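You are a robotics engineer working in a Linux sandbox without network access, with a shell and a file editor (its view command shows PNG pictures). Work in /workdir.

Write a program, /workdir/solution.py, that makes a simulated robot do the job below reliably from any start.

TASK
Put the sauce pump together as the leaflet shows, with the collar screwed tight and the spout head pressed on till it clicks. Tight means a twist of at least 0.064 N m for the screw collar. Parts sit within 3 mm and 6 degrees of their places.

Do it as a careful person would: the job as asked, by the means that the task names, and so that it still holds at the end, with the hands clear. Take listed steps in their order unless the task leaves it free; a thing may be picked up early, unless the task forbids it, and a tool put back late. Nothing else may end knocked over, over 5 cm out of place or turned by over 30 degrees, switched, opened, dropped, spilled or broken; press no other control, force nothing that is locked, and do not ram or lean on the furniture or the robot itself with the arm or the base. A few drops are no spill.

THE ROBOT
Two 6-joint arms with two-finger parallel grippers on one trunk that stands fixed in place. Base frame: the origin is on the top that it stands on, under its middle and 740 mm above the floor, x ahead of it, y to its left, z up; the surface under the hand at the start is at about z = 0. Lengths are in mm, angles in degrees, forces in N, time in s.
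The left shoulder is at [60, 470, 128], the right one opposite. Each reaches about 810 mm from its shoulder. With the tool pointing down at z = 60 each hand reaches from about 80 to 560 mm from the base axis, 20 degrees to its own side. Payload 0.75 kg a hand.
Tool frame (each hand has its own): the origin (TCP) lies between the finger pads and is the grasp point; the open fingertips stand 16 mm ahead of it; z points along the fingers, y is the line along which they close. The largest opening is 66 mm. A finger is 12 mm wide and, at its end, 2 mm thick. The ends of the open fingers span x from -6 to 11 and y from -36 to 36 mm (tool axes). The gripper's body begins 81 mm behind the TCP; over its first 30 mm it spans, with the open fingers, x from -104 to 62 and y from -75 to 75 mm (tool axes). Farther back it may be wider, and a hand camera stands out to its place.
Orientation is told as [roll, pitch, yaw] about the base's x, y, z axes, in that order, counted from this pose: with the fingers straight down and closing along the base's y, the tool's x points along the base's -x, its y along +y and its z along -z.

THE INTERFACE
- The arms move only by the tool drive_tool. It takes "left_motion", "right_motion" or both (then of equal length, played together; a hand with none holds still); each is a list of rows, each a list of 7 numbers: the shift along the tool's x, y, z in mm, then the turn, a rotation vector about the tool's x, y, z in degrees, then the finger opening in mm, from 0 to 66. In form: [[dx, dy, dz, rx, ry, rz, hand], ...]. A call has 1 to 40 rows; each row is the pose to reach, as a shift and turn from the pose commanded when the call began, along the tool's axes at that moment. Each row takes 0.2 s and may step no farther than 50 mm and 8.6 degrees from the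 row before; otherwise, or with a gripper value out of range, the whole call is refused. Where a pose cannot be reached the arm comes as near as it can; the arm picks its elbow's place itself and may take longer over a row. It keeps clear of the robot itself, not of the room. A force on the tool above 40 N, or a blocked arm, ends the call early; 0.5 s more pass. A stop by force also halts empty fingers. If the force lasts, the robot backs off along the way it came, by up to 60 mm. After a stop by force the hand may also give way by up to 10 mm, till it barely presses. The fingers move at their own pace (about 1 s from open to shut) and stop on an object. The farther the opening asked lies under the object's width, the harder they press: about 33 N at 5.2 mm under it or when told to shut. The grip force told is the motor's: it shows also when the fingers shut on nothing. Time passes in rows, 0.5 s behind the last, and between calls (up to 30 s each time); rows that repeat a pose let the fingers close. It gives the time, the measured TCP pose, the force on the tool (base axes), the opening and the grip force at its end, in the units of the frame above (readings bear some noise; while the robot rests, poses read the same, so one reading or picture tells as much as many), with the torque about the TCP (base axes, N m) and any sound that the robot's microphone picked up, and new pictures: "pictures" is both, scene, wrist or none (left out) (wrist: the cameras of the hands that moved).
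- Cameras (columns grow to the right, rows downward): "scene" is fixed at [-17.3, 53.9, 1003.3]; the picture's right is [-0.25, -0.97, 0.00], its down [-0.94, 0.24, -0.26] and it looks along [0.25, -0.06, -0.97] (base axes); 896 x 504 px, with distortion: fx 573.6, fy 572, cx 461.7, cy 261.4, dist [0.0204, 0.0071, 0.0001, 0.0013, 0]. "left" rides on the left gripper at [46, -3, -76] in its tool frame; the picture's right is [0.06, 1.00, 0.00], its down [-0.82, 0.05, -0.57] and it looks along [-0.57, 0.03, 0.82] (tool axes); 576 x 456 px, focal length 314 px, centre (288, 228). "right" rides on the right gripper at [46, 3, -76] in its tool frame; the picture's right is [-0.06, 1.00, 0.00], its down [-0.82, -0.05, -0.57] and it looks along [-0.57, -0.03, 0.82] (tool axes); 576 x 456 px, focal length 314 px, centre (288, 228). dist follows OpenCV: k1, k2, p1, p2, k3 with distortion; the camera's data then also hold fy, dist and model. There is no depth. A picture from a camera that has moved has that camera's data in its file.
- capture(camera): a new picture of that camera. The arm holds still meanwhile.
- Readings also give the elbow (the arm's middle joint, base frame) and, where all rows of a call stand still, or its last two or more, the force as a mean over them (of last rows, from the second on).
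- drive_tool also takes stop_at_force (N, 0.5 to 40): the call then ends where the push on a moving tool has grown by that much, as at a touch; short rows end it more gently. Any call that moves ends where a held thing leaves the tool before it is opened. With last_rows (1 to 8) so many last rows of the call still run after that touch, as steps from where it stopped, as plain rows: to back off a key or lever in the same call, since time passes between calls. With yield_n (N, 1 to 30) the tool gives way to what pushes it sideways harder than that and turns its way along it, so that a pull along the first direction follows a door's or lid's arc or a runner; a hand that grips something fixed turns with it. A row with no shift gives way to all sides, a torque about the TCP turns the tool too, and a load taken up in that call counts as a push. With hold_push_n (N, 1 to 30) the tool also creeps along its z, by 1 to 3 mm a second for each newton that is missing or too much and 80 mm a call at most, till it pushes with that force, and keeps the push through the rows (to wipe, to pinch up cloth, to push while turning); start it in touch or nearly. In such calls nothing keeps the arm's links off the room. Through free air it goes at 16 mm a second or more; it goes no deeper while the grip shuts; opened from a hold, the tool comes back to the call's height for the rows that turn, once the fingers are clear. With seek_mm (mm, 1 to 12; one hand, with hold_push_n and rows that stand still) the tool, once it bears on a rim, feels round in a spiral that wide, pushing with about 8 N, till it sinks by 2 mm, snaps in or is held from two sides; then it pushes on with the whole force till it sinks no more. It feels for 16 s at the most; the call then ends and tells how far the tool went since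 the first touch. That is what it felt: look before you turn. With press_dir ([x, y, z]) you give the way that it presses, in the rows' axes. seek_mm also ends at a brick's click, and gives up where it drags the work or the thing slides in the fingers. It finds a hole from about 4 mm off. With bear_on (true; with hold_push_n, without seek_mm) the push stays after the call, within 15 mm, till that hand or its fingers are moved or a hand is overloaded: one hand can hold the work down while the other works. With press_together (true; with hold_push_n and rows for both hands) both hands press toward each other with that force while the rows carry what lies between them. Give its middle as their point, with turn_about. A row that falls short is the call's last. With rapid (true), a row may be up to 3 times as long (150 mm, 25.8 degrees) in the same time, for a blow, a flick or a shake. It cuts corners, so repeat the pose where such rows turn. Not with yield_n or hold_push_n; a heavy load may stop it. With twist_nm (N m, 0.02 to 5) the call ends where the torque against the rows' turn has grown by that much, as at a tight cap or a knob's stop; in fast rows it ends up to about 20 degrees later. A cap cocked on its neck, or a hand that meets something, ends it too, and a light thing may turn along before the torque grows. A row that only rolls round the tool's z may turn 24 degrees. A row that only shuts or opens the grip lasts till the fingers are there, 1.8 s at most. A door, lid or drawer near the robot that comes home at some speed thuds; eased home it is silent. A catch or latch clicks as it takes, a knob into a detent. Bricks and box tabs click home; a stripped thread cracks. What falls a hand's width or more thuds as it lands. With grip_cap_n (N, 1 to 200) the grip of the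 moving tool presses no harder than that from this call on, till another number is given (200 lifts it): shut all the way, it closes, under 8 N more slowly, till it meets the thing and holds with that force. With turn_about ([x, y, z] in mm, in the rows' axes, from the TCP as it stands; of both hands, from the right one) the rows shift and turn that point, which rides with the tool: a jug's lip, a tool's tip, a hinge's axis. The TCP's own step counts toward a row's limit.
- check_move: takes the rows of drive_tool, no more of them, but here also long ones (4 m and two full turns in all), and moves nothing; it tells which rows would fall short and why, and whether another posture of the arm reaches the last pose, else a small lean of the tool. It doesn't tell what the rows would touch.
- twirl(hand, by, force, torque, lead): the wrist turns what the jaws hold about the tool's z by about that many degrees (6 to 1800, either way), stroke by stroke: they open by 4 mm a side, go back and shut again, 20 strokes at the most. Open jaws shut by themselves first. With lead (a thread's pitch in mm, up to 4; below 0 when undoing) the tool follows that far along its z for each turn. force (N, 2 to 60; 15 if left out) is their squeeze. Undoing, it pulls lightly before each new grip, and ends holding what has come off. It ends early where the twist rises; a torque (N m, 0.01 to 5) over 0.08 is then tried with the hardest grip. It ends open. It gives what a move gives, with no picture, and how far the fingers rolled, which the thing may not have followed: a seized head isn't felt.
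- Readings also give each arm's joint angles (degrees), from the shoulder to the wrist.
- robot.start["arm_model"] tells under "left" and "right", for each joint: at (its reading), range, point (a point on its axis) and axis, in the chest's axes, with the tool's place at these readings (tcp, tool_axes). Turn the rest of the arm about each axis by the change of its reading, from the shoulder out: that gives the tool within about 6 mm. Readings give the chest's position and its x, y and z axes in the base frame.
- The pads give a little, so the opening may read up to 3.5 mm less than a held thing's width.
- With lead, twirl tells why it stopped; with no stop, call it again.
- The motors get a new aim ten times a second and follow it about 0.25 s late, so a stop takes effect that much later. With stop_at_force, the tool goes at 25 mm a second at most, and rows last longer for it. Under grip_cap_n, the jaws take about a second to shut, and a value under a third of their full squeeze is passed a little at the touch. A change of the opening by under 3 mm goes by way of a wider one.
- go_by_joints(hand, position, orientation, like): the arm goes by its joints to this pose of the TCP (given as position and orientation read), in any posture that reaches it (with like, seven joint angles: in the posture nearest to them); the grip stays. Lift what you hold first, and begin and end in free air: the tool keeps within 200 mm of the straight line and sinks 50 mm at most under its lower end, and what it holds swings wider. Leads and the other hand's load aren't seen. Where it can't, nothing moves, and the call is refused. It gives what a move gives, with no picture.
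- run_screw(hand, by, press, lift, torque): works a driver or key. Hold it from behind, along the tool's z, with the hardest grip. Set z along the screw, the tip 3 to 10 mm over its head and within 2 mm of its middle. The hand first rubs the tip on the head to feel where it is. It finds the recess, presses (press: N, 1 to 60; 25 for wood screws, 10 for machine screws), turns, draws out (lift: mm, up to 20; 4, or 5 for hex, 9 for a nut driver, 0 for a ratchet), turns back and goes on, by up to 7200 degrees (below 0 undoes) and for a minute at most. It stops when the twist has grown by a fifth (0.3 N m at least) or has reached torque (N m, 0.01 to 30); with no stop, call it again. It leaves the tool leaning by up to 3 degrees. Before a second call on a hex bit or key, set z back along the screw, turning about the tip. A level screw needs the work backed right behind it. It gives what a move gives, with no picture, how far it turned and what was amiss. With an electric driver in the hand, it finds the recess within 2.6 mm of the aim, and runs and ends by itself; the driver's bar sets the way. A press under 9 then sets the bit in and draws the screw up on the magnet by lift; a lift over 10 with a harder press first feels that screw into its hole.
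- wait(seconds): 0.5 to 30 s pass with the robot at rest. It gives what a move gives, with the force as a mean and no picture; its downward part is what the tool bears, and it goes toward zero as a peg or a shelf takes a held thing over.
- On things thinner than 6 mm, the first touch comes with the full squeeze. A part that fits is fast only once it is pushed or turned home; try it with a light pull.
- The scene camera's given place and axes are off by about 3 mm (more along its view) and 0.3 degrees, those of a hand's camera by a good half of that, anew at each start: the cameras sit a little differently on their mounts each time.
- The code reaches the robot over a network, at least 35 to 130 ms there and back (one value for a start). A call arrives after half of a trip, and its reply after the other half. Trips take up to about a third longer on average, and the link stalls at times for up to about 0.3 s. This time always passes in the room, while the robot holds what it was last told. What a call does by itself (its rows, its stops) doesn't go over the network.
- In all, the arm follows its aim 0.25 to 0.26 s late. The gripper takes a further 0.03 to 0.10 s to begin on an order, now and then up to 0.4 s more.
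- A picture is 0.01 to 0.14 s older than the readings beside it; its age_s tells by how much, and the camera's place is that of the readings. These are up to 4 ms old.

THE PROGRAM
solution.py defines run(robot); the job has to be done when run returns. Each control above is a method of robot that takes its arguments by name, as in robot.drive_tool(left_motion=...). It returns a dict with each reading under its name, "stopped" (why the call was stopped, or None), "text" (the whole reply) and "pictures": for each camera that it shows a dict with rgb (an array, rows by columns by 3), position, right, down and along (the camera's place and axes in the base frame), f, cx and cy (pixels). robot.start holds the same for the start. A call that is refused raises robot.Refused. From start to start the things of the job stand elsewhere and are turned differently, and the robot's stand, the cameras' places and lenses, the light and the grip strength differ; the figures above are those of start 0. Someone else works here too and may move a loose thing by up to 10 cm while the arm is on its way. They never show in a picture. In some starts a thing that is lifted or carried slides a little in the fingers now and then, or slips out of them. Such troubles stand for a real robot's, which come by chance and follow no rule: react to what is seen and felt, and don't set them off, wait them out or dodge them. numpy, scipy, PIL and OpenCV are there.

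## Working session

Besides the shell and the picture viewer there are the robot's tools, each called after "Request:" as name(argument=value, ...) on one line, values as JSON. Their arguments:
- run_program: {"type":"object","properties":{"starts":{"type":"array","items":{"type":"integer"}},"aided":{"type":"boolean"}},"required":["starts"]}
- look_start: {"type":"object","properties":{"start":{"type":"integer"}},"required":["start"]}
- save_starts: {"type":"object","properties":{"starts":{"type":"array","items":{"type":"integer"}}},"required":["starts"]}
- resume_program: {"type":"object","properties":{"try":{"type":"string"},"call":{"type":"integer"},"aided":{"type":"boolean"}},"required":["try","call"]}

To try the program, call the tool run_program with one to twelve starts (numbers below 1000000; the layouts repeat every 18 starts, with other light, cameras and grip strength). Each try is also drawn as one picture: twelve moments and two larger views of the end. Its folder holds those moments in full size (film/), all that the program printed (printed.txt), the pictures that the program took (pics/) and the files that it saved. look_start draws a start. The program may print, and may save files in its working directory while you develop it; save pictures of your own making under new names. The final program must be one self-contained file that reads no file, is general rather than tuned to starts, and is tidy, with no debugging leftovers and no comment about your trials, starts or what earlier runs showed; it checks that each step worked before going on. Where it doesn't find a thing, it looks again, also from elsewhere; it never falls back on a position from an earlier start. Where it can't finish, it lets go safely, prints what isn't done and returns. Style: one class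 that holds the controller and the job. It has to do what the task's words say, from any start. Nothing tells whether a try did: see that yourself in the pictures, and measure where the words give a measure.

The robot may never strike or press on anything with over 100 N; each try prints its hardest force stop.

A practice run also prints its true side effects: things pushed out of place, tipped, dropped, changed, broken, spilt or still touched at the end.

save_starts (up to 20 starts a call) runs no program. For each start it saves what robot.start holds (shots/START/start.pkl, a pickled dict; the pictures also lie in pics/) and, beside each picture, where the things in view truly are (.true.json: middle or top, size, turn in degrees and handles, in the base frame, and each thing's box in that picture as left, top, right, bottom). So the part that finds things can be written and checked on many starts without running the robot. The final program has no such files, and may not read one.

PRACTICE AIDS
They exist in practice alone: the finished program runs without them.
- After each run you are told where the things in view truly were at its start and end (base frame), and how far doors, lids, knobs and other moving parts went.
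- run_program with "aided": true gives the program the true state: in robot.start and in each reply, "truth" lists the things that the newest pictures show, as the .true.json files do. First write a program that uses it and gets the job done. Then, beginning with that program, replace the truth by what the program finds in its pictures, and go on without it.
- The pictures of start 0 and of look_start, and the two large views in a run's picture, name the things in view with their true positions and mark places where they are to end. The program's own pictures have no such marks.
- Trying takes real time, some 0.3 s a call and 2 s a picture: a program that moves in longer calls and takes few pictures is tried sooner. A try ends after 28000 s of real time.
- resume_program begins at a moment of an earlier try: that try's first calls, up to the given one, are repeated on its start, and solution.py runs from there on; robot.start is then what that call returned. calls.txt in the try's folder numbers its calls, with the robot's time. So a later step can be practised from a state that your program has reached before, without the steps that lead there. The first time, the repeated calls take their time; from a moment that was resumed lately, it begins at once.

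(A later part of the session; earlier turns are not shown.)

```bash
cd /workdir && sed -n 250,480p src/50_job.py
```

```text
    def reset_aim(self, hand):
        """Makes the pose that the arm is told known again; the hand has to be in free air."""
        position, orientation, joints = (self.reply[f"{hand}_{key}"] for key in ("position", "orientation", "joint angles"))
        self.restart_from_readings(hand)
        self.trim[hand] = np.zeros(6)
        self.note(self.robot.go_by_joints(hand=hand, position=np.add(position, 8 * Z).tolist(), orientation=orientation,
                                          like=joints))
        self.command[hand] = shifted(self.command[hand], 8 * Z)

    def drive(self, hand, commands, pictures="none", **options):
        """Plays commanded joint angles, one row each or more where the step is long."""
        poses = [self.command[hand]]
        for joints in commands:
            last, step = poses[-1], step_between(poses[-1], chain(hand, joints)[0])
            count = int(max(length(step[:3]) / 8, length(step[3:]) / 46)) + 1
            poses += [nudged(last, step * k / count) for k in range(1, count + 1)]
        for first in range(1, len(poses), 40):
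            steps = [inverse(self.command[hand]) @ pose for pose in poses[first:first + 40]]
            rows = [[*step[:3, 3].tolist(), *rotvec(step).tolist(), self.opening[hand]] for step in steps]
            self.note(self.robot.drive_tool(**{hand + "_motion": rows}, pictures=pictures, **options))
            self.command[hand] = poses[first + len(rows) - 1]
            if self.reply["stopped"]:
                self.restart_from_readings(hand)
                raise RuntimeError(self.reply["stopped"])
        return self.reply

    def leading(self, hand, path):
        """The commands that make the joints follow this path against their friction."""
        commands = []
        for joints in path:
            change = (joints - self.goal[hand]) / .06
            self.way[hand] = (self.way[hand] + change * (abs(change) > .15)).clip(-1, 1)
            self.goal[hand] = joints
            commands.append(joints + SAG + self.trim[hand] + FRICTION * self.way[hand])
        return commands

    def line_to(self, hand, start, end, pace):
        """Joint angles along a straight line of the tool, at most pace mm apart."""
        first, last = chain(hand, start)[0][:3, 3], chain(hand, end)[0][:3, 3]
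        count = int(max(length(last - first) / pace, length(end - start) / min(6.0, pace / 2))) + 1
        path = []
        for share in np.arange(1, count) / count:
            between = start + share * (end - start)
            straight = joints_for(hand, frame(first + share * (last - first), chain(hand, between)[0][:3, :3]))
            path.append(straight if within_limits(straight) and abs(straight - between).max() < 40 else between)
        return path + [end]

    def move(self, hand, *poses, pace=32.0):
        """Takes the tool along straight lines through these poses."""
        path = [self.goal[hand]]
        for pose in poses:
            path += self.line_to(hand, path[-1], self.reach(hand, pose), pace)
        self.drive(hand, self.leading(hand, path[1:] + path[-1:]))

    def settle(self, hand, pose, tolerance=.5):
        """Brings the tool exactly to a pose in free air; each try comes from a little above and aside."""
        end = self.reach(hand, pose)
        for gain in (.9, .6, .6, .6, .6):
            path = self.line_to(hand, self.goal[hand], end + RUN_UP, 25)
            commands = self.leading(hand, path + [end + RUN_UP * share for share in (1, .7, .4, .15, 0, 0)])
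            self.way[hand][[0, 3, 5]] = 0
            self.drive(hand, commands + self.leading(hand, [end]))
            miss = step_between(self.tool(hand), pose)
            miss = max(length(miss[3:5]), abs(miss[5]) / 2, length(miss[:3]))
            if miss < tolerance:
                return
            self.trim[hand] = (self.trim[hand] + gain * (end - self.joints[hand])).clip(-1.5, 1.5)
        if miss > 4:
            self.reset_aim(hand)
            raise RuntimeError("the hand didn't get to its pose")

    def steer(self, hand, path):
        """Follows a path of joint angles, and corrects the commands to come by a part of the miss."""
        self.drive(hand, self.leading(hand, path))
        self.trim[hand] = (self.trim[hand] + .3 * (self.goal[hand] - self.joints[hand])).clip(-1.5, 1.5)

    def grip(self, hand, opening, squeeze=200):
        self.opening[hand] = float(min(opening, OPEN))
        self.drive(hand, self.leading(hand, [self.goal[hand]]), grip_cap_n=squeeze)

    def ceiling(self, start, end):
        """The height above which nothing stands between two places, even if a loose part was moved meanwhile."""
        way = np.linspace(start[:2], end[:2], 20)
        return max([105.0 * ("barrel" not in self.built), 40.0]
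                   + [extremes(body.shape, body.pose)[1] for body in self.things.values() if not body.hand
                      and (body.name not in self.built or length(way - body.pose[:2, 3]).min() < 190)])

    def climb(self, hand, pose, height):
        """Poses from this one up to a height: straight up where the arm can, else aside or with less lean."""
        poses = [pose]
        while poses[-1][2, 3] < height - 3:
            up = shifted(poses[-1], Z * min(30.0, height - poses[-1][2, 3]))
            outward = (up[:3, 3] - SHOULDER[hand]) * [1, 1, 0]
            aside, righting = unit(outward) * np.sign(350 - length(outward)), np.cross(up[:3, 2], -Z)
            ways = (nudged(up, np.r_[righting * turn, aside * by]) for by in range(0, 160, 6) for turn in (0, 8, 16))
            poses.append(next((one for one in ways if self.joints_to(hand, one) is not None), up))
        clear = shifted(poses[-1], X * (150 - poses[-1][0, 3]))
        return poses + [clear] * bool(length(poses[-1][:2, 3]) < 150 and self.joints_to(hand, clear) is not None)

    def go_over(self, hand, pose):
        """Goes up till hand and load clear everything, across, and down to the pose."""
        here, load = chain(hand, self.goal[hand])[0], self.held(hand)
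        here = arm_error(hand, self.goal[hand], self.errors[hand])[0] @ here
        hanging = max(one[2, 3] - min(hand_bottom(one), extremes(load.shape, one @ load.pose)[0] if load else np.inf)
                      for one in (here, pose))
        height = self.ceiling(here[:3, 3], pose[:3, 3]) + 20 + hanging
        self.move(hand, *self.climb(hand, here, height)[1:], *self.climb(hand, pose, height)[::-1])
        miss = step_between(self.tool(hand), pose)
        if length(miss[:3]) > 5 or length(miss[3:]) > 16:
            self.reset_aim(hand)
            raise RuntimeError("the arm fell short")

    def park(self, hand):
        if length(self.tool(hand)[:3, 3] - PARK[hand][:3, 3]) > 50:
            self.go_over(hand, PARK[hand])

    # ------------------------------------------------------------ planning

    def floor_at(self, places, without=()):
        """The height of what a part would stand on at these places."""
        heights = 0.0 * places[..., 2]
        for name, (half_size, top) in FLOORS.items():
            body = self.things.get(name)
            if body and name not in without and not body.hand and not body.lost:
                inside = (abs(carry(inverse(body.pose), places)[..., :2]) < half_size).all(-1)
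                heights = np.maximum(heights, inside * (top + body.pose[2, 3] * (name == "lid")))
        return heights

    def room(self, poses, gap, without=()):
        """The least room that the hand has in these poses."""
        centres, margins = map(np.array, zip(*(hand_room(pose, gap) for pose in poses)))
        rooms = [20 * ((centres[..., 2] - margins).min() - self.floor_at(poses[0][:3, 3], without))]
        for body in (*self.things.values(), *self.fixtures.values()):
            if body.name not in without and not body.hand and not body.lost:
                gaps = clearance(body.shape, carry(inverse(body.pose), centres)) - margins
                rooms.append(gaps.min() * (2 if body.shape is TRAY else 1))
        return min(rooms)

    def strain(self, hand, pose):
        """A cost for how awkward a pose is for the arm; infinite where it can't take it."""
        joints = joints_for(hand, pose)
        if joints is None or not (45 < joints[2] < 115 and 25 < joints[4] < 105 and abs(joints[3]) < 80):
            joints = self.joints_to(hand, pose)
        if not within_limits(joints) or joints[2] < 30 or abs(joints[5]) > 160:
            return np.inf
        return (max(0.0, 50 - joints[2]) / 14) ** 2 + (joints[5] / 110) ** 4 + (joints[3] / 50) ** 2

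    def grasps(self, part, most_lean):
        """Ways to take a part with the jaws about level: the tool's pose in the part's frame, the width, a cost."""
        for grasp, width, cost in pinches(part.name, most_lean):
            taking = part.pose @ grasp
            if abs(taking[2, 1]) < .45 and taking[2, 2] < -.45:
                failures = sum(length(step_between(taking, other)) < 25 for other in self.failed_grasps)
                yield grasp, width, cost + 10 * abs(taking[2, 1]) + 5 * failures

    def plan(self, part, goals, most_lean, headroom):
        """The easiest hand, grasp and goal with which to take a part to one of the goals, or None."""
        best, options = Record(cost=100.0, hand=None), []
        for grasp, width, cost in self.grasps(part, most_lean):
            for hand in SIDE:
                taking = part.pose @ grasp
                strain = sum(self.strain(hand, one) for one in (taking, backed(taking, 45), shifted(taking, 30 * Z))) / 2
                options.append((cost + strain, hand, grasp, width))
        for cost, hand, grasp, width in sorted(options, key=lambda option: option[0]):
            if cost >= best.cost:
                break
            way = [backed(part.pose @ grasp, back) for back in (0, 20, 45)]
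            way += [shifted(way[-1], Z * up) for up in (30, 60, 100)]
            spare, room = max(((spare, self.room(way, min(OPEN, width + spare), [part.name])) for spare in (22, 14, 8)),
                              key=lambda one: min(one[1], 8) + one[0] / 5)
            if room < .5:
                continue
            cost += (22 - spare) / 5 + 12 / (room + .5)
            for goal, extra in goals:
                if cost + extra < best.cost and length(goal[:2, 3] - SHOULDER[hand][:2]) < 680:
                    way = [goal @ grasp, shifted(goal @ grasp, Z * headroom), backed(goal @ grasp, 45)]
                    total = cost + extra + self.strain(hand, way[1]) * (3 if headroom else 1)
                    if total < best.cost and self.strain(hand, way[0]) + self.strain(hand, way[2]) < np.inf:
                        total += 12 / max(.01, self.room(way, width + 14, [part.name, *self.built * (headroom > 0)]))
                        if total < best.cost:
                            best = Record(cost=total, hand=hand, grasp=grasp, goal=goal, width=width, spare=spare)
        return best if best.hand else None

    def plan_meeting(self, part):
        """Where a held part is best shown to the other hand, and the grasp with which that takes it; or None."""
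        giver, taker, best, options = part.hand, OTHER[part.hand], Record(cost=100.0, grasp=None), []
        for x, z, turn, tilt, roll in np.mgrid[220:381:80, 180:361:60, -60:21:20, 45:91:15, 0:360:20].reshape(5, -1).T:
            meeting = frame([x, 0, z], rot(Z * SIDE[taker] * (90 - turn)) @ rot(Y * tilt) @ rot(Z * roll))
            giving = meeting @ inverse(part.pose)
            options.append((z / 60 + self.strain(giver, giving) + self.strain(giver, backed(giving, 50)), meeting))
        grasps = list(pinches(part.name, 45))
        for cost, meeting in sorted(options, key=lambda option: option[0])[:600]:
            giving = meeting @ inverse(part.pose)
            cost += 100 / max(.01, self.room([giving], OPEN))
            for grasp, width, extra in grasps if cost < best.cost else ():
                way = [meeting @ grasp, backed(meeting @ grasp, 60)]
                total = cost + extra / 4 + self.strain(taker, way[0])
                if total < best.cost:
                    apart = room_between(giving, part.width + 14, way[0], width + 20)
                    total += self.strain(taker, way[1]) + 12 / max(.01, apart) + 100 / max(.01, self.room(way, OPEN))
                    if total < best.cost:
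                        best = Record(cost=total, meeting=meeting, grasp=grasp, width=width)
        return best if best.grasp is not None else None

    def roominess(self, part, places):
        """How much room there is for a part at each of these places on the table."""
        worth = np.full(len(places), 70.0)
        for other in (*self.things.values(), *self.fixtures.values()):
            if other is not part and not other.lost:
                gaps = clearance(other.shape, carry(inverse(self.world_pose(other)), places + 5 * Z))
                worth = np.minimum(worth, 3 * (gaps - 22) if other.shape is TRAY else gaps - 20)
        return worth

    def free_spots(self, part):
        """The roomiest places to stand a part on that both arms reach, each with a cost."""
        spots = np.array([[x, y, 0.0] for x in range(110, 420, 10) for y in range(-100, 110, 10)])
        spots[:, 2] = self.floor_at(spots, [part.name])
        farthest = np.max([length(spots[:, :2] - SHOULDER[hand][:2]) for hand in SIDE], 0)
        worth = self.roominess(part, spots) - .8 * (farthest - 515).clip(0)
        for _ in range(6):
            spot = spots[worth.argmax()]
            yield spot, (70 - worth.max()) / 12
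            worth[length(spots - spot) < 35] = -np.inf
```

```bash
cd /workdir && cat src/60_find.py src/80_work.py src/90_run.py
```

```text
    # ------------------------------------------------------------ looking about

    def view_from(self, hand, point, turn, pitch, distance):
        """A list of one picture of a point, from about this turn off the arm's own direction; empty if none can be had."""
        options, top, yaw = [], self.ceiling(point, point) + 12, heading(point - SHOULDER[hand]) + turn
        for more_turn in range(-180, 180, 20):
            for lean in (0, -15, 15, -30, -45):
                poses = (looking_at(point, yaw + more_turn, pitch + lean, distance + more) for more in range(0, 160, 30))
                pose = next((pose for pose in poses if hand_bottom(pose) > top), None)
                if pose is not None:
                    options.append((abs(more_turn) / 30 + abs(lean) / 12 + self.strain(hand, pose) / 2, pose))
        for cost, pose in sorted(options, key=lambda option: option[0]):
            if cost < np.inf and self.room([pose], OPEN) > 20 and self.joints_to(hand, pose) is not None:
                return [self.view_at(hand, pose)]
        return []

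    def view_at(self, hand, pose):
        self.park(OTHER[hand])
        self.opening[hand] = OPEN
        self.go_over(hand, pose)
        return self.look(hand)

    def views_of(self, point, turns, pitch, distance, hand=None):
        """Pictures of a point from several sides, by the nearest empty hand."""
        hand = hand or min(SIDE, key=lambda one: length(point - SHOULDER[one]) + 1000 * bool(self.held(one)))
        return [view for turn in turns for view in self.view_from(hand, point, turn, pitch, distance)]

    def survey(self, places, more_turn):
        """Pictures of the whole table, from both hands and, with the arms out of its way, the scene camera."""
        views = []
        for hand, side in SIDE.items():
            for x, y, turn, pitch in places if not self.held(hand) else ():
                views += self.view_from(hand, np.array([x, side * y, 30.0]), side * (turn + more_turn), pitch, 270)
            self.park(hand)
        return [self.look("scene")] + views

    # ------------------------------------------------------------ finding things

    def refine(self, views, bodies, spread, steps=None):
        """Fits bodies to these pictures, after a search over steps for the first of them."""
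        if steps is not None:
            search(views, bodies[0], self.solids(), steps)
        for body in bodies:
            body.guess, body.spread = body.pose, np.array(spread, float)
        adjust(views, bodies, self.solids(), self.errors, (3, 2, 1.5, 1, 1))

    def ground(self, part):
        """Takes a part that seems to lean, float or sink a little as resting squarely on what is under it."""
        if tilt_of(part.pose) < 2:
            part.pose = upright(part.pose[:3, 3], yaw_of(part.pose))
        above = extremes(part.shape, part.pose)[0] - self.floor_at(middle_of(part), [part.name])
        if above < 3.5:
            part.pose = shifted(part.pose, -above * Z)

    def taken(self, name, place):
        """Whether something that is already known stands where this thing would be."""
        for other in (*self.things.values(), *self.fixtures.values()):
            if other.name != name and not other.lost and not other.hand:
                local = carry(inverse(other.pose), place + 6 * Z)
                if other.shape is TRAY:
                    if SHAPES[name] is TRAY and length(local) < 150:
                        return True
                elif (name, other.name) != ("lid tray", "lid") and clearance(other.shape, local) < 4:
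                    return True
        return False

    def scan(self, views, name, area, fallen=False):
        """The likeliest poses of a thing within an area of the table, best first."""
        (first, every), probe, hits = rests(name, fallen), body_of(name, frame()), []
        step = 2.5 if name in SMALL else 4
        steps = grid(0, 0, 0, (12 * step, step), (12 * step, step), 0)
        (west, south), (east, north) = area + [[12 * step], [12 * step]]
        for centre in np.mgrid[west:east:25 * step, south:north:25 * step, :1].reshape(3, -1).T:
            steps[:, 5] = self.floor_at(steps[:, 3:] + centre) if name in SMALL else 0
            for pose in first:
                probe.pose = shifted(pose, centre)
                hits.append((search(views, probe, (), steps, 2), probe.pose[:3, 3] - pose[:3, 3]))
        places, found = [], []
        for hit, place in sorted(hits, key=lambda hit: -hit[0]):
            if len(places) == 10 or places and hit < .3 * found[0][0] - 1:
                break
            if all(length(place - other) > 12 for other in places) and not self.taken(name, place):
                places.append(place)
                body, poses = body_of(name, frame()), [shifted(pose, place) for pose in every]
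                found.append((search_from(poses, views, body, self.solids(), grid(0, 0, 0, (6, 1), (6, 1), 0)), body))
        found = [body for _, body in sorted(found, key=lambda hit: -hit[0])[:4]]
        for body in found:
            self.refine(views, [body], spread_of(body, 3))
        return self.ranked(views, found)

    def ranked(self, views, bodies):
        """These candidates, best first; wrong colours count against one, and so does a place that was tried in vain."""
        for body in bodies:
            body.match *= min(1.0, .3 + np.divide(*colours_seen(views, body, self.solids())).min())
            body.match *= .8 if any(length(middle_of(body) - place) < 25 for place in self.vain_places) else 1
        return sorted(bodies, key=lambda body: -body.match * body.seen / (body.seen + 30))

    def find_lean(self, views, body):
        """The candidate, or one near it that leans on something if that fits the pictures clearly better."""
        place, reach = middle_of(body) * [1, 1, 0], (24, 4) if body.name == "lid" else (12, 2)
        place += Z * (self.floor_at(place, [body.name]) + 6)
        probes = [body_of(body.name, shifted(pose, place)) for pose in leanings(body.name)]
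        probes.sort(key=lambda probe: -search(views, probe, (), grid(0, 0, 0, reach, reach, (8, 4)), 2))
        for probe in probes[:8]:
            search(views, probe, self.solids(), grid(*[(4, 4)] * 3, *[(3, 1.5)] * 3))
            for _ in range(2):
                self.refine(views, [probe], (5, 5, 5, 5, 5, 5))
        best = self.ranked(views, probes[:8])[0]
        return best if best.match > max(1.1 * body.match, .38) else body

    def find(self, name, views, area=TABLE, fallen=False):
        """Looks for a thing in these pictures, and takes closer ones where it is in doubt; tells if it was found."""
        for body in self.scan(views, name, area, fallen)[:3]:
            doubtful = body.match < SURE_MATCH or body.seen < 120 or name in SMALL and tilt_of(body.pose) > 9
            if doubtful and body.match > (.2 if name in self.things else .25):
                closer = self.views_of(middle_of(body), (-50, 50), 5, 190 if name in SMALL else 280)
                body = next(iter(closer and self.scan(closer, name, around(middle_of(body), 31), True)), body)
                if closer and name in self.things and name != "ball":
                    body = self.find_lean(closer, body)
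            if body.match > LEAST_MATCH:
                home = min(SHOULDER.values(), key=lambda shoulder: length(shoulder - middle_of(body))) + 600 * Z
                if name == "spring" and body.pose[:3, 2] @ (home - middle_of(body)) < 0:
                    body.pose = body.pose @ frame(36 * Z, DOWN)  # its ends are alike: the handier one counts as its top
                self.things[name] = body
                self.ground(body)
                return True
        return False

    def find_again(self, name):
        """Looks for a thing about where it was last known, then all over the table; tells whether it was found."""
        if name in self.things:
            self.vain_places.append(middle_of(self.things[name]))
            place = self.vain_places[-1] * [1, 1, 0]
            views = self.views_of(place + 30 * Z, (-70, 0, 70), 15, 290)
            if any(self.find(name, views, around(place, 150), fallen) for fallen in (False, True)):
                return True
        views = self.survey(SURVEY + OUTSKIRTS, self.setbacks % 3 * 25 - 25)
        return any(self.find(name, views, WHOLE_TABLE, fallen) for fallen in (False, True))

    def calibrate(self, views):
        """Works out the errors of both arms and all cameras from the large things' outlines."""
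        large, hiding = [self.things[name] for name in LARGE if name in self.things], self.solids()
        self.errors.update({hand: 0 * ERROR_SPREAD for hand in SIDE})
        for view in views:
            set_camera(view, self.errors)
        for hand in SIDE:
            self.errors[hand] = rough_errors([view for view in views if view.name == hand], large, hiding)
        for view in views:
            set_camera(view, self.errors)
        for body in large:
            body.pose = upright([*body.pose[:2, 3], rests(body.name, False)[0][0][2, 3]], yaw_of(body.pose))
            body.guess, body.spread = body.pose, np.array(spread_of(body, .3))
        adjust(views, large, hiding, self.errors, (6, 5, 4, 3, 2, 1.5, 1, 1), True)

    def find_large(self, views, least):
        """Looks in these pictures for the large things that aren't known yet; tells whether any turned up."""
        known = len(self.things)
        for name in LARGE:
            if name not in self.things and (name != "lid tray" or "lid" in self.things):
                area = around(self.things["lid"].pose[:3, 3], 90) if name == "lid tray" else TABLE
                self.things.update({name: body for body in self.scan(views, name, area)[:1] if body.match > least})
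        return len(self.things) > known

    def face_label(self, views):
        """Turns the jar's frame so that its label faces along -y."""
        jar = self.things["jar"]
        for more_turns in ((-80, 0, 80), (-130, 130), ()):
            sides = [body_of("label", jar.pose @ upright(0 * Z, turn)) for turn in (0, 180)]
            reds = [colours_seen(views, side, self.solids())[0, 0] for side in sides]
            if max(reds) > 25 + 4 * min(reds):
                jar.pose = sides[np.argmax(reds)].pose
                return
            views = views + self.views_of(middle_of(jar), more_turns, -15, 280)
        raise RuntimeError("the jar's label wasn't found")

    def get_to_know_table(self):
        """Finds the large things, calibrates the arms against them, and finds the leaflet and the small parts."""
        self.things = {}
        views = self.survey(SURVEY, self.setbacks % 3 * 25)
        for view in views[self.setbacks % 2:]:
            self.find_large([view], .28 if view.name == "scene" else .5)
        for _ in range(2 * bool(self.things)):
            self.calibrate(views)
            self.things = {name: body for name, body in self.things.items() if body.match > SURE_MATCH}
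            if not self.find_large(views, LEAST_MATCH):
                break
        if "jar" not in self.things or "lid" not in self.things:
            raise RuntimeError("the jar or the lid wasn't found")
        for body in self.scan(views, "leaflet", BEHIND_TABLE)[:1]:
            self.fixtures.update({"leaflet": body} if body.match > SURE_MATCH else {})
        missing = [name for name in SMALL if not self.find(name, views)]
        self.face_label(views)
        for name in missing:
            if not self.find_again(name):
                self.things[name] = body_of(name, frame([*TABLE.mean(0), 0]))
                self.things[name].lost = True

    def find_pump_again(self):
        """Finds the jar, or the lid on it, after it was moved; what is in it has gone along."""
        jar, top = self.things["jar"], self.things[self.built[min(1, len(self.built) - 1)]]
        before = top.pose
        for name in self.built:
            self.things[name].lost = True
        views = self.views_of(middle_of(jar), (-70, 0, 70), 5, 320)
        best, poses = body_of(top.name, before), [before @ upright(0 * Z, turn) for turn in range(-84, 90, 6)]
        search_from(poses, views, best, (), grid(0, 0, (2, 2), (120, 3), (120, 3), 0), 2)
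        self.refine(views, [best], spread_of(best))
        if best.match < LEAST_MATCH:
            raise RuntimeError("the jar wasn't found")
        for name in self.built:
            self.things[name].pose, self.things[name].lost = best.pose @ inverse(before) @ self.things[name].pose, False

    # ------------------------------------------------------------ checking

    def peek(self, hand):
        """A picture straight down the barrel."""
        eye = carry(self.things["barrel"].pose, 227 * Z)
        poses = [frame(eye, pointing(yaw, pitch)) @ frame(-MOUNT[hand][:3, 3])
                 for yaw in range(0, 360, 20) for pitch in (5, 15)]
        pose = sorted(poses, key=lambda pose: self.strain(hand, pose))[self.setbacks % 3 * 2]
        self.view_at(hand, pose)
        self.settle(hand, pose, 1.5)
        view = self.look(hand)
        self.sight_pump([view])
        return view

    def find_in_mouth(self, part, views):
        """Looks for the spring standing or leaning in the barrel's mouth."""
        poses = [frame(carry(self.things["barrel"].pose, 104 * Z), rot(Z * turn) @ rot(Y * tilt)) @ frame(-8 * Z)
                 for tilt in (2, 14, 28) for turn in range(0, 360, 30)]
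        search_from(poses, views, part, self.solids(), grid(0, 0, 0, (6, 1), (6, 1), (9, 1.5)))
        self.refine(views, [part], (6, 6, 1, 3, 3, 3))
        part.lost = part.match < LEAST_MATCH

    def is_seated(self, part):
        """Looks whether a part is in its place.  If it isn't, it is known where it sits instead, or lost."""
        name, fit, hand = part.name, FITS[part.name], self.fitter
        if name in DROPPED:
            part.lost = True
            if shows_inside(self.peek(hand), self.things["barrel"].pose, name):
                part.pose, part.lost = self.seat(name, 0), False
                return True
            if name == "spring":
                self.find_in_mouth(part, self.views_of(carry(self.seat(name, 0), 85 * Z), (-45, 45), -10, 190, hand))
            return False
        top = carry(self.seat(name, 0), Z * extremes(part.shape, frame())[1])
        views = self.views_of(top, (-45, 45), -10, 190, hand)
        if name != "lid":
            self.sight_pump(views)
        seat = min((self.seat(name, turn) for turn in fit.turns),
                   key=lambda pose: abs(wrap(yaw_of(pose) - yaw_of(part.pose))))
        poses, part.lost = turned(shifted(seat, Z * (fit.rims[0] // 2)), SWIVELS.get(name, (0,))), False
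        search_from(poses, views, part, self.solids(), grid(0, 0, 0, (3, 1.5), (3, 1.5), (fit.rims[0] / 2 + 6, 1)))
        self.refine(views, [part], (3, 3, 5, 3, 3, 3))
        if part.match < LEAST_MATCH:
            part.pose, part.lost = seat, True
            return False
        off = step_between(seat, part.pose)
        if abs(off[5]) > 2.5 or tilt_of(part.pose) > 4 or name != "lid" and max(length(off[3:5]), abs(off[2]) - 1) > 3:
            return False
        part.pose = shifted(part.pose, -off[5] * Z)
        return True

    def on_pump(self, part):
        """Whether a part was last let go or seen over its place."""
        return not part.hand and length((part.pose - self.seat(part.name, 0))[:2, 3]) < 14

    # ------------------------------------------------------------ the job

    def fit(self, name):
        """Gets one part into its place from wherever it is now."""
        if self.things["jar"].lost:
            self.find_pump_again()
        seated = self.on_pump(self.things[name]) and self.is_seated(self.things[name])
        if self.things[name].lost and not self.find_again(name):
            raise RuntimeError(f"the {name} wasn't found")
        part = self.things[name]
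        if name == "collar" and self.on_pump(part) and self.height_over(part, self.seat(name, 0)) < 12:
            self.screw_on(part, cocked=self.tight and not seated)
        elif name == "head" and self.on_pump(part) and self.height_over(part, self.seat(name, 0)) < 8:
            self.press_again(part)
        elif not seated:
            self.put_in(part)
            if name == "collar":
                self.screw_on(part)
        if not self.is_seated(part):
            raise RuntimeError(f"the {name} didn't sit in its place")
        self.built.append(name)

    def get_clear(self):
        """After a setback: finds out whether a part is still held, and lifts the hands off whatever they touch."""
        for hand in SIDE:
            part = self.held(hand)
            if part:
                for _ in range(2):
                    self.grip(hand, 0)
                if self.gap(hand) < 3:
                    part.pose, part.hand, part.lost = self.world_pose(part), None, True
                    self.grip(hand, part.width + 8)
                else:
                    part.width = self.gap(hand) + 1
            elif not self.opening[hand]:
                self.grip(hand, self.gap(hand) + 14)
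            here = self.tool(hand)
            if length(here[:3, 3] - PARK[hand][:3, 3]) > 50:
                self.move(hand, *self.climb(hand, here, here[2, 3] + 30)[1:2], pace=10)
                self.reset_aim(hand)

    def keep_trying(self, step, *arguments):
        """Begins a step anew after each setback, a few times at most; tells whether it got done."""
        for _ in range(ATTEMPTS):
            try:
                if self.upset:
                    self.get_clear()
                self.upset = False
                step(*arguments)
                return True
            except (RuntimeError, ValueError, self.robot.Refused) as setback:
                self.setbacks, self.upset = self.setbacks + 1, True
                print(f"Setback: {setback}.")
        return False

    def let_go(self):
        for hand in SIDE:
            if self.held(hand):
                self.put_aside(self.held(hand))
            self.park(hand)

    def work(self):
        done = self.keep_trying(self.get_to_know_table) and all(self.keep_trying(self.fit, name) for name in FITS)
        self.keep_trying(self.let_go)
        if done:
            print("The pump is put together.")
        else:
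            print("Not fitted:", ", ".join(name for name in FITS if name not in self.built))


def run(robot):
    PumpJob(robot).work()
```

```bash
cd /workdir && cat src/70_steps.py
```

```text
    # ------------------------------------------------------------ taking and setting down

    def measure(self, views, part, reach):
        """Measures a loose part in close pictures; it counts as lost if it isn't about where it was."""
        self.ground(part)
        before = part.pose
        if reach > 10 and part.name in SWIVELS and abs(before[2, 2]) > .99:
            search_from(turned(before, SWIVELS[part.name]), views, part, self.solids(), grid(0, 0, 0, *[(reach, 2)] * 2, 0))
            self.refine(views, [part], spread_of(part), grid(0, 0, (3, 1), (2, 1), (2, 1), 0))
        else:
            self.refine(views, [part], spread_of(part), grid(0, 0, 0, (reach, 1), (reach, 1), 0))
        if part.match < .27:
            part.pose, part.lost = before, True
            raise RuntimeError(f"the {part.name} wasn't where it had been")
        moved = step_between(before, part.pose)
        if length(moved[3:]) > 12 or length(moved[:3]) > 12:
            raise RuntimeError(f"the {part.name} had been moved")

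    def sight(self, hand, part, reach):
        self.measure([self.look(hand)], part, reach)

    def check_grip(self, part):
        if abs(self.gap(part.hand) + 1 - part.width) > 4:
            raise RuntimeError(f"the {part.name} wasn't held")

    def check_hold(self, part, view):
        """Notices whether the part has left the fingers, slid in them or swung between them."""
        self.check_grip(part)
        if part.name == "ball":
            return
        before, down, best = part.pose, -view.tools[part.hand][2, :3], Record(match=-1.0)
        for slides, swings in (((0,), (0,)), (range(-4, 17), (0,)), (range(13), range(-30, 31, 2))):
            poses = [frame(PINCH, rot(Y * swing)) @ frame(-PINCH) @ before for swing in swings]
            steps = [[0, 0, 0, *(slide * down + aside * X)] for slide in slides for aside in np.arange(-2, 2.5, .5)]
            search_from(poses, [view], part, self.solids(), np.array(steps))
            self.refine([view], [part], HELD)
            if part.match > best.match + .08:
                best = Record(match=part.match, pose=part.pose)
            if best.match > (.4 if len(slides) > 1 else .55):
                break
        part.match, part.pose = best.match, best.pose
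        if part.name == "spring":
            if length((part.pose - before)[:3, 3]) > 6:
                raise RuntimeError("the spring slid in the fingers")
            part.pose = before  # its coils look too much alike to tell a small slide from a shift

    def face_flats(self, part, plan):
        """Turns the grasp onto two of the spring's flats, between which it can't swing; trial grips find them."""
        waves, gaps = [], []
        for turn in (-12, 12, 0):
            self.move(plan.hand, part.pose @ upright(0 * Z, turn) @ plan.grasp, pace=8)
            self.grip(plan.hand, 0)
            phase = np.radians(SPRING_FLATS * heading(self.tool(plan.hand)[:3, 1]))
            waves.append([np.cos(phase), np.sin(phase), 1])
            gaps.append(self.gap(plan.hand))
            self.grip(plan.hand, plan.width + plan.spare)
        narrowest = heading(-np.linalg.pinv(waves) @ gaps) / SPRING_FLATS
        turn = wrap(narrowest - heading((part.pose @ plan.grasp)[:3, 1]), 360 / SPRING_FLATS)
        plan.grasp = upright(0 * Z, turn) @ plan.grasp
        self.move(plan.hand, part.pose @ plan.grasp, pace=8)

    def pinch(self, part, plan):
        """Closes the fingers on a part, after looks at it on the way there."""
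        hand = self.fitter = plan.hand
        self.park(OTHER[hand])
        self.opening[hand] = min(OPEN, plan.width + plan.spare)
        self.failed_grasps.append(part.pose @ plan.grasp)
        self.go_over(hand, backed(part.pose @ plan.grasp, 45))
        self.sight(hand, part, 25)
        self.settle(hand, backed(part.pose @ plan.grasp, 22), 1.5)
        self.sight(hand, part, 6)
        self.settle(hand, backed(part.pose @ plan.grasp, 22), .8)
        self.move(hand, part.pose @ plan.grasp, pace=8)
        if part.name == "spring" and tilt_of(part.pose) < 5:
            self.face_flats(part, plan)
        self.sight(hand, part, 2)
        self.grip(hand, 0)
        if abs(self.gap(hand) + 1 - plan.width) > 4:
            self.grip(hand, plan.width + plan.spare)
            part.lost = True
            raise RuntimeError(f"the fingers missed the {part.name}")
        part.stood = part.pose
        self.take_hold(part, hand, plan)

    def take_hold(self, part, hand, plan):
        """Counts a part as held; the closing jaws have centred and squared it."""
        part.pose, part.hand, part.width = inverse(self.tool(hand)) @ self.world_pose(part), hand, plan.width
        pinch = carry(part.pose @ plan.grasp, PINCH)
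        squared = rot(np.degrees(np.cross(part.pose[:3, 2], -Y * part.pose[1, 2])))
        if part.name == "lid":
            squared = rot(Z * -wrap(yaw_of(part.pose), 90)) @ squared
        part.pose = frame(pinch * [1, 0, 1], squared) @ frame(-pinch) @ part.pose

    def take(self, part, plan):
        self.pinch(part, plan)
        here = self.tool(plan.hand)
        self.move(plan.hand, shifted(here, 12 * Z), shifted(here, 30 * Z), pace=8)
        self.check_hold(part, self.look(plan.hand))
        self.failed_grasps.pop()

    def holding_at(self, part, goal, height):
        return shifted(goal, Z * height) @ inverse(part.pose)

    def height_over(self, part, goal):
        return self.world_pose(part)[2, 3] - goal[2, 3]

    def ease_down(self, part, goal, height, end, rims=()):
        """Lowers a held part, steering as it goes, till it touches something; gives the height that it got to."""
        hand, forces, lowest = part.hand, [], end - 16 * (part.name not in DROPPED or not rims)
        while height > lowest:
            at_rim = any(-6 < height - rim < 8 for rim in rims)
            height = max(lowest, height - (1.1 if at_rim else 2.6))
            self.steer(hand, [self.reach(hand, self.holding_at(part, goal, height))] * 2)
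            forces.append(self.reply[hand + "_ft_force"][2])
            if forces[-1] > np.clip(np.percentile(forces, 60), 2.5, 4.5) + (3 if at_rim else 4.5):
                break
        return self.height_over(part, goal)

    def release(self, part, spare=14.0):
        """Stops pressing, opens the fingers and draws them back."""
        hand, here = part.hand, self.tool(part.hand)
        self.goal[hand] = self.joints[hand]
        self.grip(hand, 0)
        part.pose, part.hand = self.world_pose(part), None
        self.grip(hand, part.width + spare)
        self.draw_back(hand, here)

    def draw_back(self, hand, pose):
        poses = [backed(pose, back) for back in (10, 20, 30, 40)]
        self.move(hand, *(one for one in poses if self.joints_to(hand, one) is not None), pace=8)

    def set_down(self, part, goal):
        hand = part.hand
        self.go_over(hand, self.holding_at(part, goal, 26))
        self.settle(hand, self.holding_at(part, goal, 16), 1.5)
        self.check_hold(part, self.look(hand))
        if self.ease_down(part, goal, 16, 0) > 10:
            raise RuntimeError(f"something was in the {part.name}'s way")
        self.release(part)
        part.pose = frame([*part.pose[:2, 3], goal[2, 3]], goal[:3, :3])
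        self.sight(hand, part, 8)

    def seat(self, name, turn):
        """Where a part's foot belongs; the turn counts from the jar's."""
        fit = FITS[name]
        base = self.things[fit.base].pose
        mouth = carry(base, Z * (fit.seat + fit.rims[0]))
        if name == "collar":
            mouth = .3 * mouth + .7 * top_of(self.things["barrel"])
        yaw = yaw_of(base if name == "barrel" else self.things["jar"].pose)
        return upright([*mouth[:2], base[2, 3] + fit.seat], yaw + turn)

    def plan_fit(self, part):
        fit = FITS[part.name]
        goals = [(shifted(self.seat(part.name, turn), Z * fit.release), 0) for turn in fit.turns]
        return self.plan(part, goals, fit.lean, fit.rims[0] - fit.release + 12)

    def sight_square(self, barrel):
        """Measures how the square under the barrel's flange is turned."""
        views = self.views_of(carry(barrel.pose, 75 * Z), (-50, 50), -25, 200)
        self.measure(views, barrel, 25)
        square, poses = body_of("square", barrel.pose), turned(barrel.pose, np.arange(-45, 45, 1.5))
        search_from(poses, views, square, (), grid(0, 0, 0, (.5, .5), (.5, .5), 0))
        barrel.pose = upright(barrel.pose[:3, 3], yaw_of(square.pose))

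    def hand_over(self, part, plan):
        """Shows a held part to the other hand, which looks at it and takes it."""
        giver, taker, views = part.hand, OTHER[part.hand], []
        self.go_over(giver, plan.meeting @ inverse(part.pose))
        self.check_hold(part, self.look(giver))
        self.opening[taker] = min(OPEN, plan.width + 20)
        self.go_over(taker, backed(self.world_pose(part) @ plan.grasp, 70))
        for back, reach in ((70, 12), (30, 3)):
            self.settle(taker, backed(self.world_pose(part) @ plan.grasp, back), 1.5)
            views.append(self.look(taker))
            self.refine(views, [part], (3, 3, 3, 5, 5, 5), grid(0, 0, 0, *[(reach, 1.5)] * 3))
        if part.match > .27:
            self.settle(taker, backed(self.world_pose(part) @ plan.grasp, 22), .8)
            self.move(taker, self.world_pose(part) @ plan.grasp, pace=8)
            self.grip(taker, 0)
        taken = abs(self.gap(taker) + 1 - plan.width) < 4
        if taken:
            self.take_hold(part, taker, plan)
        free = OTHER[part.hand]
        self.grip(free, self.gap(free) + 14)
        self.draw_back(free, self.tool(free))
        self.park(free)
        if not taken:
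            raise RuntimeError(f"the {part.name} wasn't handed over")

    def turn_over(self, part):
        """Stands up a part that can only be taken by its foot or from the side, by way of the other hand."""
        plan = self.plan(part, [(part.pose, 0)], 180, 0)
        if plan:
            self.take(part, plan)
            meeting = self.plan_meeting(part)
            if meeting is None:
                self.failed_grasps.append(part.stood @ plan.grasp)
                raise RuntimeError(f"no way was found to hand the {part.name} over")
            self.hand_over(part, meeting)
            self.put_aside(part)

    def standing_places(self, part):
        """Poses to stand a part in from which it can be fitted, each with a cost."""
        goals = []
        for spot, cost in self.free_spots(part):
            for yaws in ((0, 180), (60, 240), (120, 300)) if part.name == "head" else (ANY_TURN,):
                onward = self.plan_fit(Record(name=part.name, pose=upright(spot, yaws[0])))
                goals += [(upright(spot, yaw), cost + onward.cost) for yaw in yaws if onward]
        return goals

    def lying_places(self, part, standing):
        """Poses to lay a fallen part in from which it can be stood up, each with a cost."""
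        goals, roll = [], heading(part.pose[2, :2] * [-1, 1])
        axis = np.outer(np.linspace(*extremes(part.shape, frame()), 6), Z)
        for spot, cost in self.free_spots(part):
            for pose in (shifted(one, spot) for one in resting(part.name, TUMBLES[part.name][0][0], roll, ANY_TURN)):
                if self.roominess(part, carry(pose, axis) * [1, 1, 0]).min() > 0:
                    onward = self.plan(Record(name=part.name, pose=pose), standing, 60, 0)
                    goals += [(pose, cost + onward.cost)] if onward else []
        return goals

    def shift_part(self, part, plan):
        self.take(part, plan)
        self.set_down(part, plan.goal)

    def stand_better(self, part, worth):
        """Stands a part where it is easier to fit, if that costs less than it is worth."""
        goals = self.standing_places(part)
        plan = self.plan(part, goals, 60, 0)
        if plan is None and tilt_of(part.pose) > 45:
            if part.name in ("head", "collar"):
                return self.turn_over(part)
            laying = self.plan(part, self.lying_places(part, goals), 120, 0)
            if laying:
                self.shift_part(part, laying)
                plan = self.plan(part, goals, 60, 0)
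        if plan and plan.cost < worth:
            self.shift_part(part, plan)

    def fetch(self, part):
        """Takes a part so that it can be fitted, after standing it in a better place if need be."""
        plan = self.plan_fit(part)
        if part.name != "lid" and (plan is None or plan.cost > 6):
            self.stand_better(part, plan.cost - 3 if plan else np.inf)
        if part.name == "barrel" and tilt_of(part.pose) < 5:
            self.sight_square(part)
        plan = self.plan_fit(part)
        if plan is None:
            part.lost = True
            raise RuntimeError(f"no way was found to take the {part.name}")
        self.take(part, plan)

    def put_aside(self, part):
        """Stands a held part on a free spot; the lid, and a part that can't be stood up, go back to where they lay."""
        spots = self.free_spots(part) if part.name != "lid" else ()
        options = [(cost + self.strain(part.hand, pose) + 12 / max(.01, self.room([pose], part.width + 14)), goal)
                   for spot, cost in spots for goal in turned(frame(spot), ANY_TURN)
                   for pose in [self.holding_at(part, goal, 5)]]
        self.set_down(part, min(options + [(200, part.stood)], key=lambda option: option[0])[1])

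    # ------------------------------------------------------------ fitting

    def sight_pump(self, views):
        """Measures what has been built so far; once the lid is on, the jar and the parts go where that is seen."""
        cover = self.things[self.built[:2][-1]]
        before = cover.pose
        self.refine(views, [cover], (.3, .3, 2, 3, 3, 1), grid(0, 0, (4, 2), (8, 1), (8, 1), 0))
        if cover.seen < 20 or cover.match < .35:
            cover.pose, self.things["jar"].lost = before, cover.seen >= 20
        if self.things["jar"].lost:
            raise RuntimeError("the jar wasn't where it had been")
        for name in set(self.built) - {cover.name}:
            self.things[name].pose = cover.pose @ inverse(before) @ self.things[name].pose
        tops = [self.things[name] for name in ("barrel", "plunger") if name in self.built]
        for part in tops:
            part.pose = upright([*top_of(part)[:2], self.seat(part.name, 0)[2, 3]], yaw_of(part.pose))
        if tops:
            self.refine(views, tops, (.4, .4, .1, 1.2, 1.2, .15))

    def easiest_turn(self, part):
        """The turn at which a held part is best fitted."""
        fit, costs = FITS[part.name], {}
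        for turn in fit.turns:
            poses = [self.holding_at(part, self.seat(part.name, turn), up) for up in (fit.rims[0] + 12, fit.release)]
            costs[turn] = (3 * self.strain(part.hand, poses[0]) + self.strain(part.hand, poses[1])
                           + 12 / max(.01, self.room(poses, part.width + 14, self.built)))
        if min(costs.values()) > 100 or tilt_of(part.pose @ frame(axes=DOWN)) > fit.lean + 12:
            raise RuntimeError(f"the {part.name} couldn't be fitted as it was held")
        return min(costs, key=costs.get)

    def look_past(self, part, views):
        """Adds a picture to the views, and measures the held part and what it goes on."""
        views.append(self.look(part.hand))
        self.check_hold(part, views[-1])
        self.sight_pump(views)

    def line_up(self, part, turn):
        """Holds the part over its place, after a look past it at what it goes on."""
        hand, entry, views = part.hand, FITS[part.name].rims[0], []
        for height, aside in ((48, 140) if part.name == "lid" else (22, -26), (14, 0)):
            pose = self.holding_at(part, self.seat(part.name, turn), entry + height)
            ways = [shifted(pose, unit(pose[:3, 0] * [1, 1, 0]) * aside * share) for share in (1, .7, .4, 0)]
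            pose = next((one for one in ways if self.strain(hand, one) < np.inf), None)
            if pose is not None:
                if not views:
                    self.go_over(hand, pose)
                self.settle(hand, pose, 1.5)
                self.look_past(part, views)

    def wiggle(self, part, goal, height):
        """Turns a part to and fro on the rim that it has landed on, and eases it on down if it then sinks in."""
        hand = part.hand
        joints = self.reach(hand, self.holding_at(part, goal, height - 4))
        lead = self.leading(hand, [joints])[0] - joints
        for pose in turned(goal, WIGGLES[part.name]):
            self.goal[hand] = self.reach(hand, self.holding_at(part, pose, height - 4))
            self.drive(hand, [self.goal[hand] + lead] * 2)
            if self.height_over(part, goal) < height - 2:
                return self.ease_down(part, pose, height - 4, FITS[part.name].release)
        return height

    def insert(self, part, turn):
        """Lowers a held part into its place; where it lands on a rim, it is lifted and tried a little aside."""
        hand, fit = part.hand, FITS[part.name]
        height, self.heard = fit.rims[0] + 7, ""
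        for hop in HOPS:
            goal = shifted(self.seat(part.name, turn), rot(Z * yaw_of(self.tool(hand))) @ hop)
            if height > fit.rims[0]:
                self.settle(hand, self.holding_at(part, goal, height), .5)
            height = self.ease_down(part, goal, height, fit.release, fit.rims)
            if part.name in WIGGLES and abs(height - fit.rims[-1]) < 3.5:
                height = self.wiggle(part, goal, height)
            if height < fit.release + 3.5:
                self.check_grip(part)
                return goal
            self.move(hand, self.holding_at(part, goal, height + 9), pace=5)
            self.look_past(part, [])
            height = max(self.height_over(part, goal), min(fit.rims, key=lambda rim: abs(rim - height)) + 7)
        raise RuntimeError(f"the {part.name} didn't go into its place")

    def press_home(self, head, goal):
        """Presses the head straight down, harder step by step, till it is heard to snap on."""
        hand = head.hand
        for force in range(4, 33, 4):
            if "snap" in self.heard or self.reply[hand + "_ft_force"][2] > 30:
                return
            height = self.height_over(head, goal)
            self.goal[hand], joints = (self.reach(hand, self.holding_at(head, goal, height + up)) for up in (2, 0))
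            pose, lines, points = chain(hand, joints)
            push = -force * GIVE * joint_twists(lines, points, pose[:3, 3])[5]
            self.drive(hand, self.leading(hand, [joints] * 3) + push)

    def put_in(self, part):
        """Brings a part to its place and lets it go there; one that is still in the hand is first taken anew."""
        if part.hand:
            self.put_aside(part)
        self.fetch(part)
        turn = self.easiest_turn(part)
        self.line_up(part, turn)
        goal = self.insert(part, turn)
        if part.name == "head":
            self.press_home(part, goal)
        self.release(part, 10 if part.name in DROPPED else 14)

    def roll(self, hand, pose, angle):
        """Rolls the wrist's last joint to an angle, clockwise from above, with the rest of the arm as for the pose."""
        end = np.r_[self.reach(hand, pose)[:5], -SIDE[hand] * angle]
        path = np.linspace(self.goal[hand], end, int(abs(end - self.goal[hand])[5] / 7) + 2)
        self.steer(hand, [*path[1:], end, end])

    def stroke(self, hand, collar, axes, way, squeeze):
        """Grips the collar lightly and turns it by a wrist's reach; tells whether the twist rose on the way."""
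        lowest, twists = self.seat("collar", 0)[2, 3], [0.0]
        self.grip(hand, OPEN)
        self.roll(hand, frame(collar.pose[:3, 3] + TURNING_HEIGHT * Z, axes), -150 * way)
        self.grip(hand, 0, squeeze)
        for angle in range(-130, 151, 20):
            collar.pose[2, 3] = np.clip(collar.pose[2, 3] - way * THREAD_PITCH * 20 / 360, lowest, lowest + 7)
            self.roll(hand, frame(collar.pose[:3, 3] + TURNING_HEIGHT * Z, axes), angle * way)
            twists.append(self.reply[hand + "_moment"][2])
            if way > 0 and (twists[-1] > TIGHT_TWIST or np.mean(twists[-2:]) > TIGHT_MEAN_TWIST):
                return True
        return False

    def screw_on(self, collar, cocked=False):
        """Screws the collar down till the wrist feels the twist rise; a cocked one is undone first."""
        hand, self.tight = self.fitter, False
        axes = pointing(heading(collar.pose[:3, 3] - SHOULDER[hand]))
        above = frame(collar.pose[:3, 3] + 55 * Z, axes)
        self.grip(hand, OPEN)
        if length(self.tool(hand)[:3, 3] - above[:3, 3]) > 20:
            self.go_over(hand, above)
        self.settle(hand, above, 1.5)
        self.sight(hand, collar, 4)
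        self.settle(hand, frame(collar.pose[:3, 3] + 42 * Z, axes), .6)
        self.move(hand, frame(collar.pose[:3, 3] + TURNING_HEIGHT * Z, axes), pace=8)
        for _ in range(2 * cocked):
            self.stroke(hand, collar, axes, -1, 20)
        self.tight = any(self.stroke(hand, collar, axes, 1, squeeze) for squeeze in (8, 8, 8, 12, 16))
        self.grip(hand, OPEN)
        self.move(hand, shifted(self.tool(hand), 25 * Z), shifted(self.tool(hand), 62 * Z), pace=12)
        if not self.tight:
            raise RuntimeError("the collar didn't get tight")

    def press_again(self, head):
        """Takes hold of the head where it sits on the stem, turns it toward the label and presses it home."""
        plan = self.plan_fit(head)
        if plan is None:
            raise RuntimeError("no way was found to take the head")
        self.pinch(head, plan)
        goal = self.seat("head", FITS["head"].turns[0])
        self.move(plan.hand, self.holding_at(head, goal, self.height_over(head, goal)), pace=8)
        self.press_home(head, goal)
        self.release(head)
```

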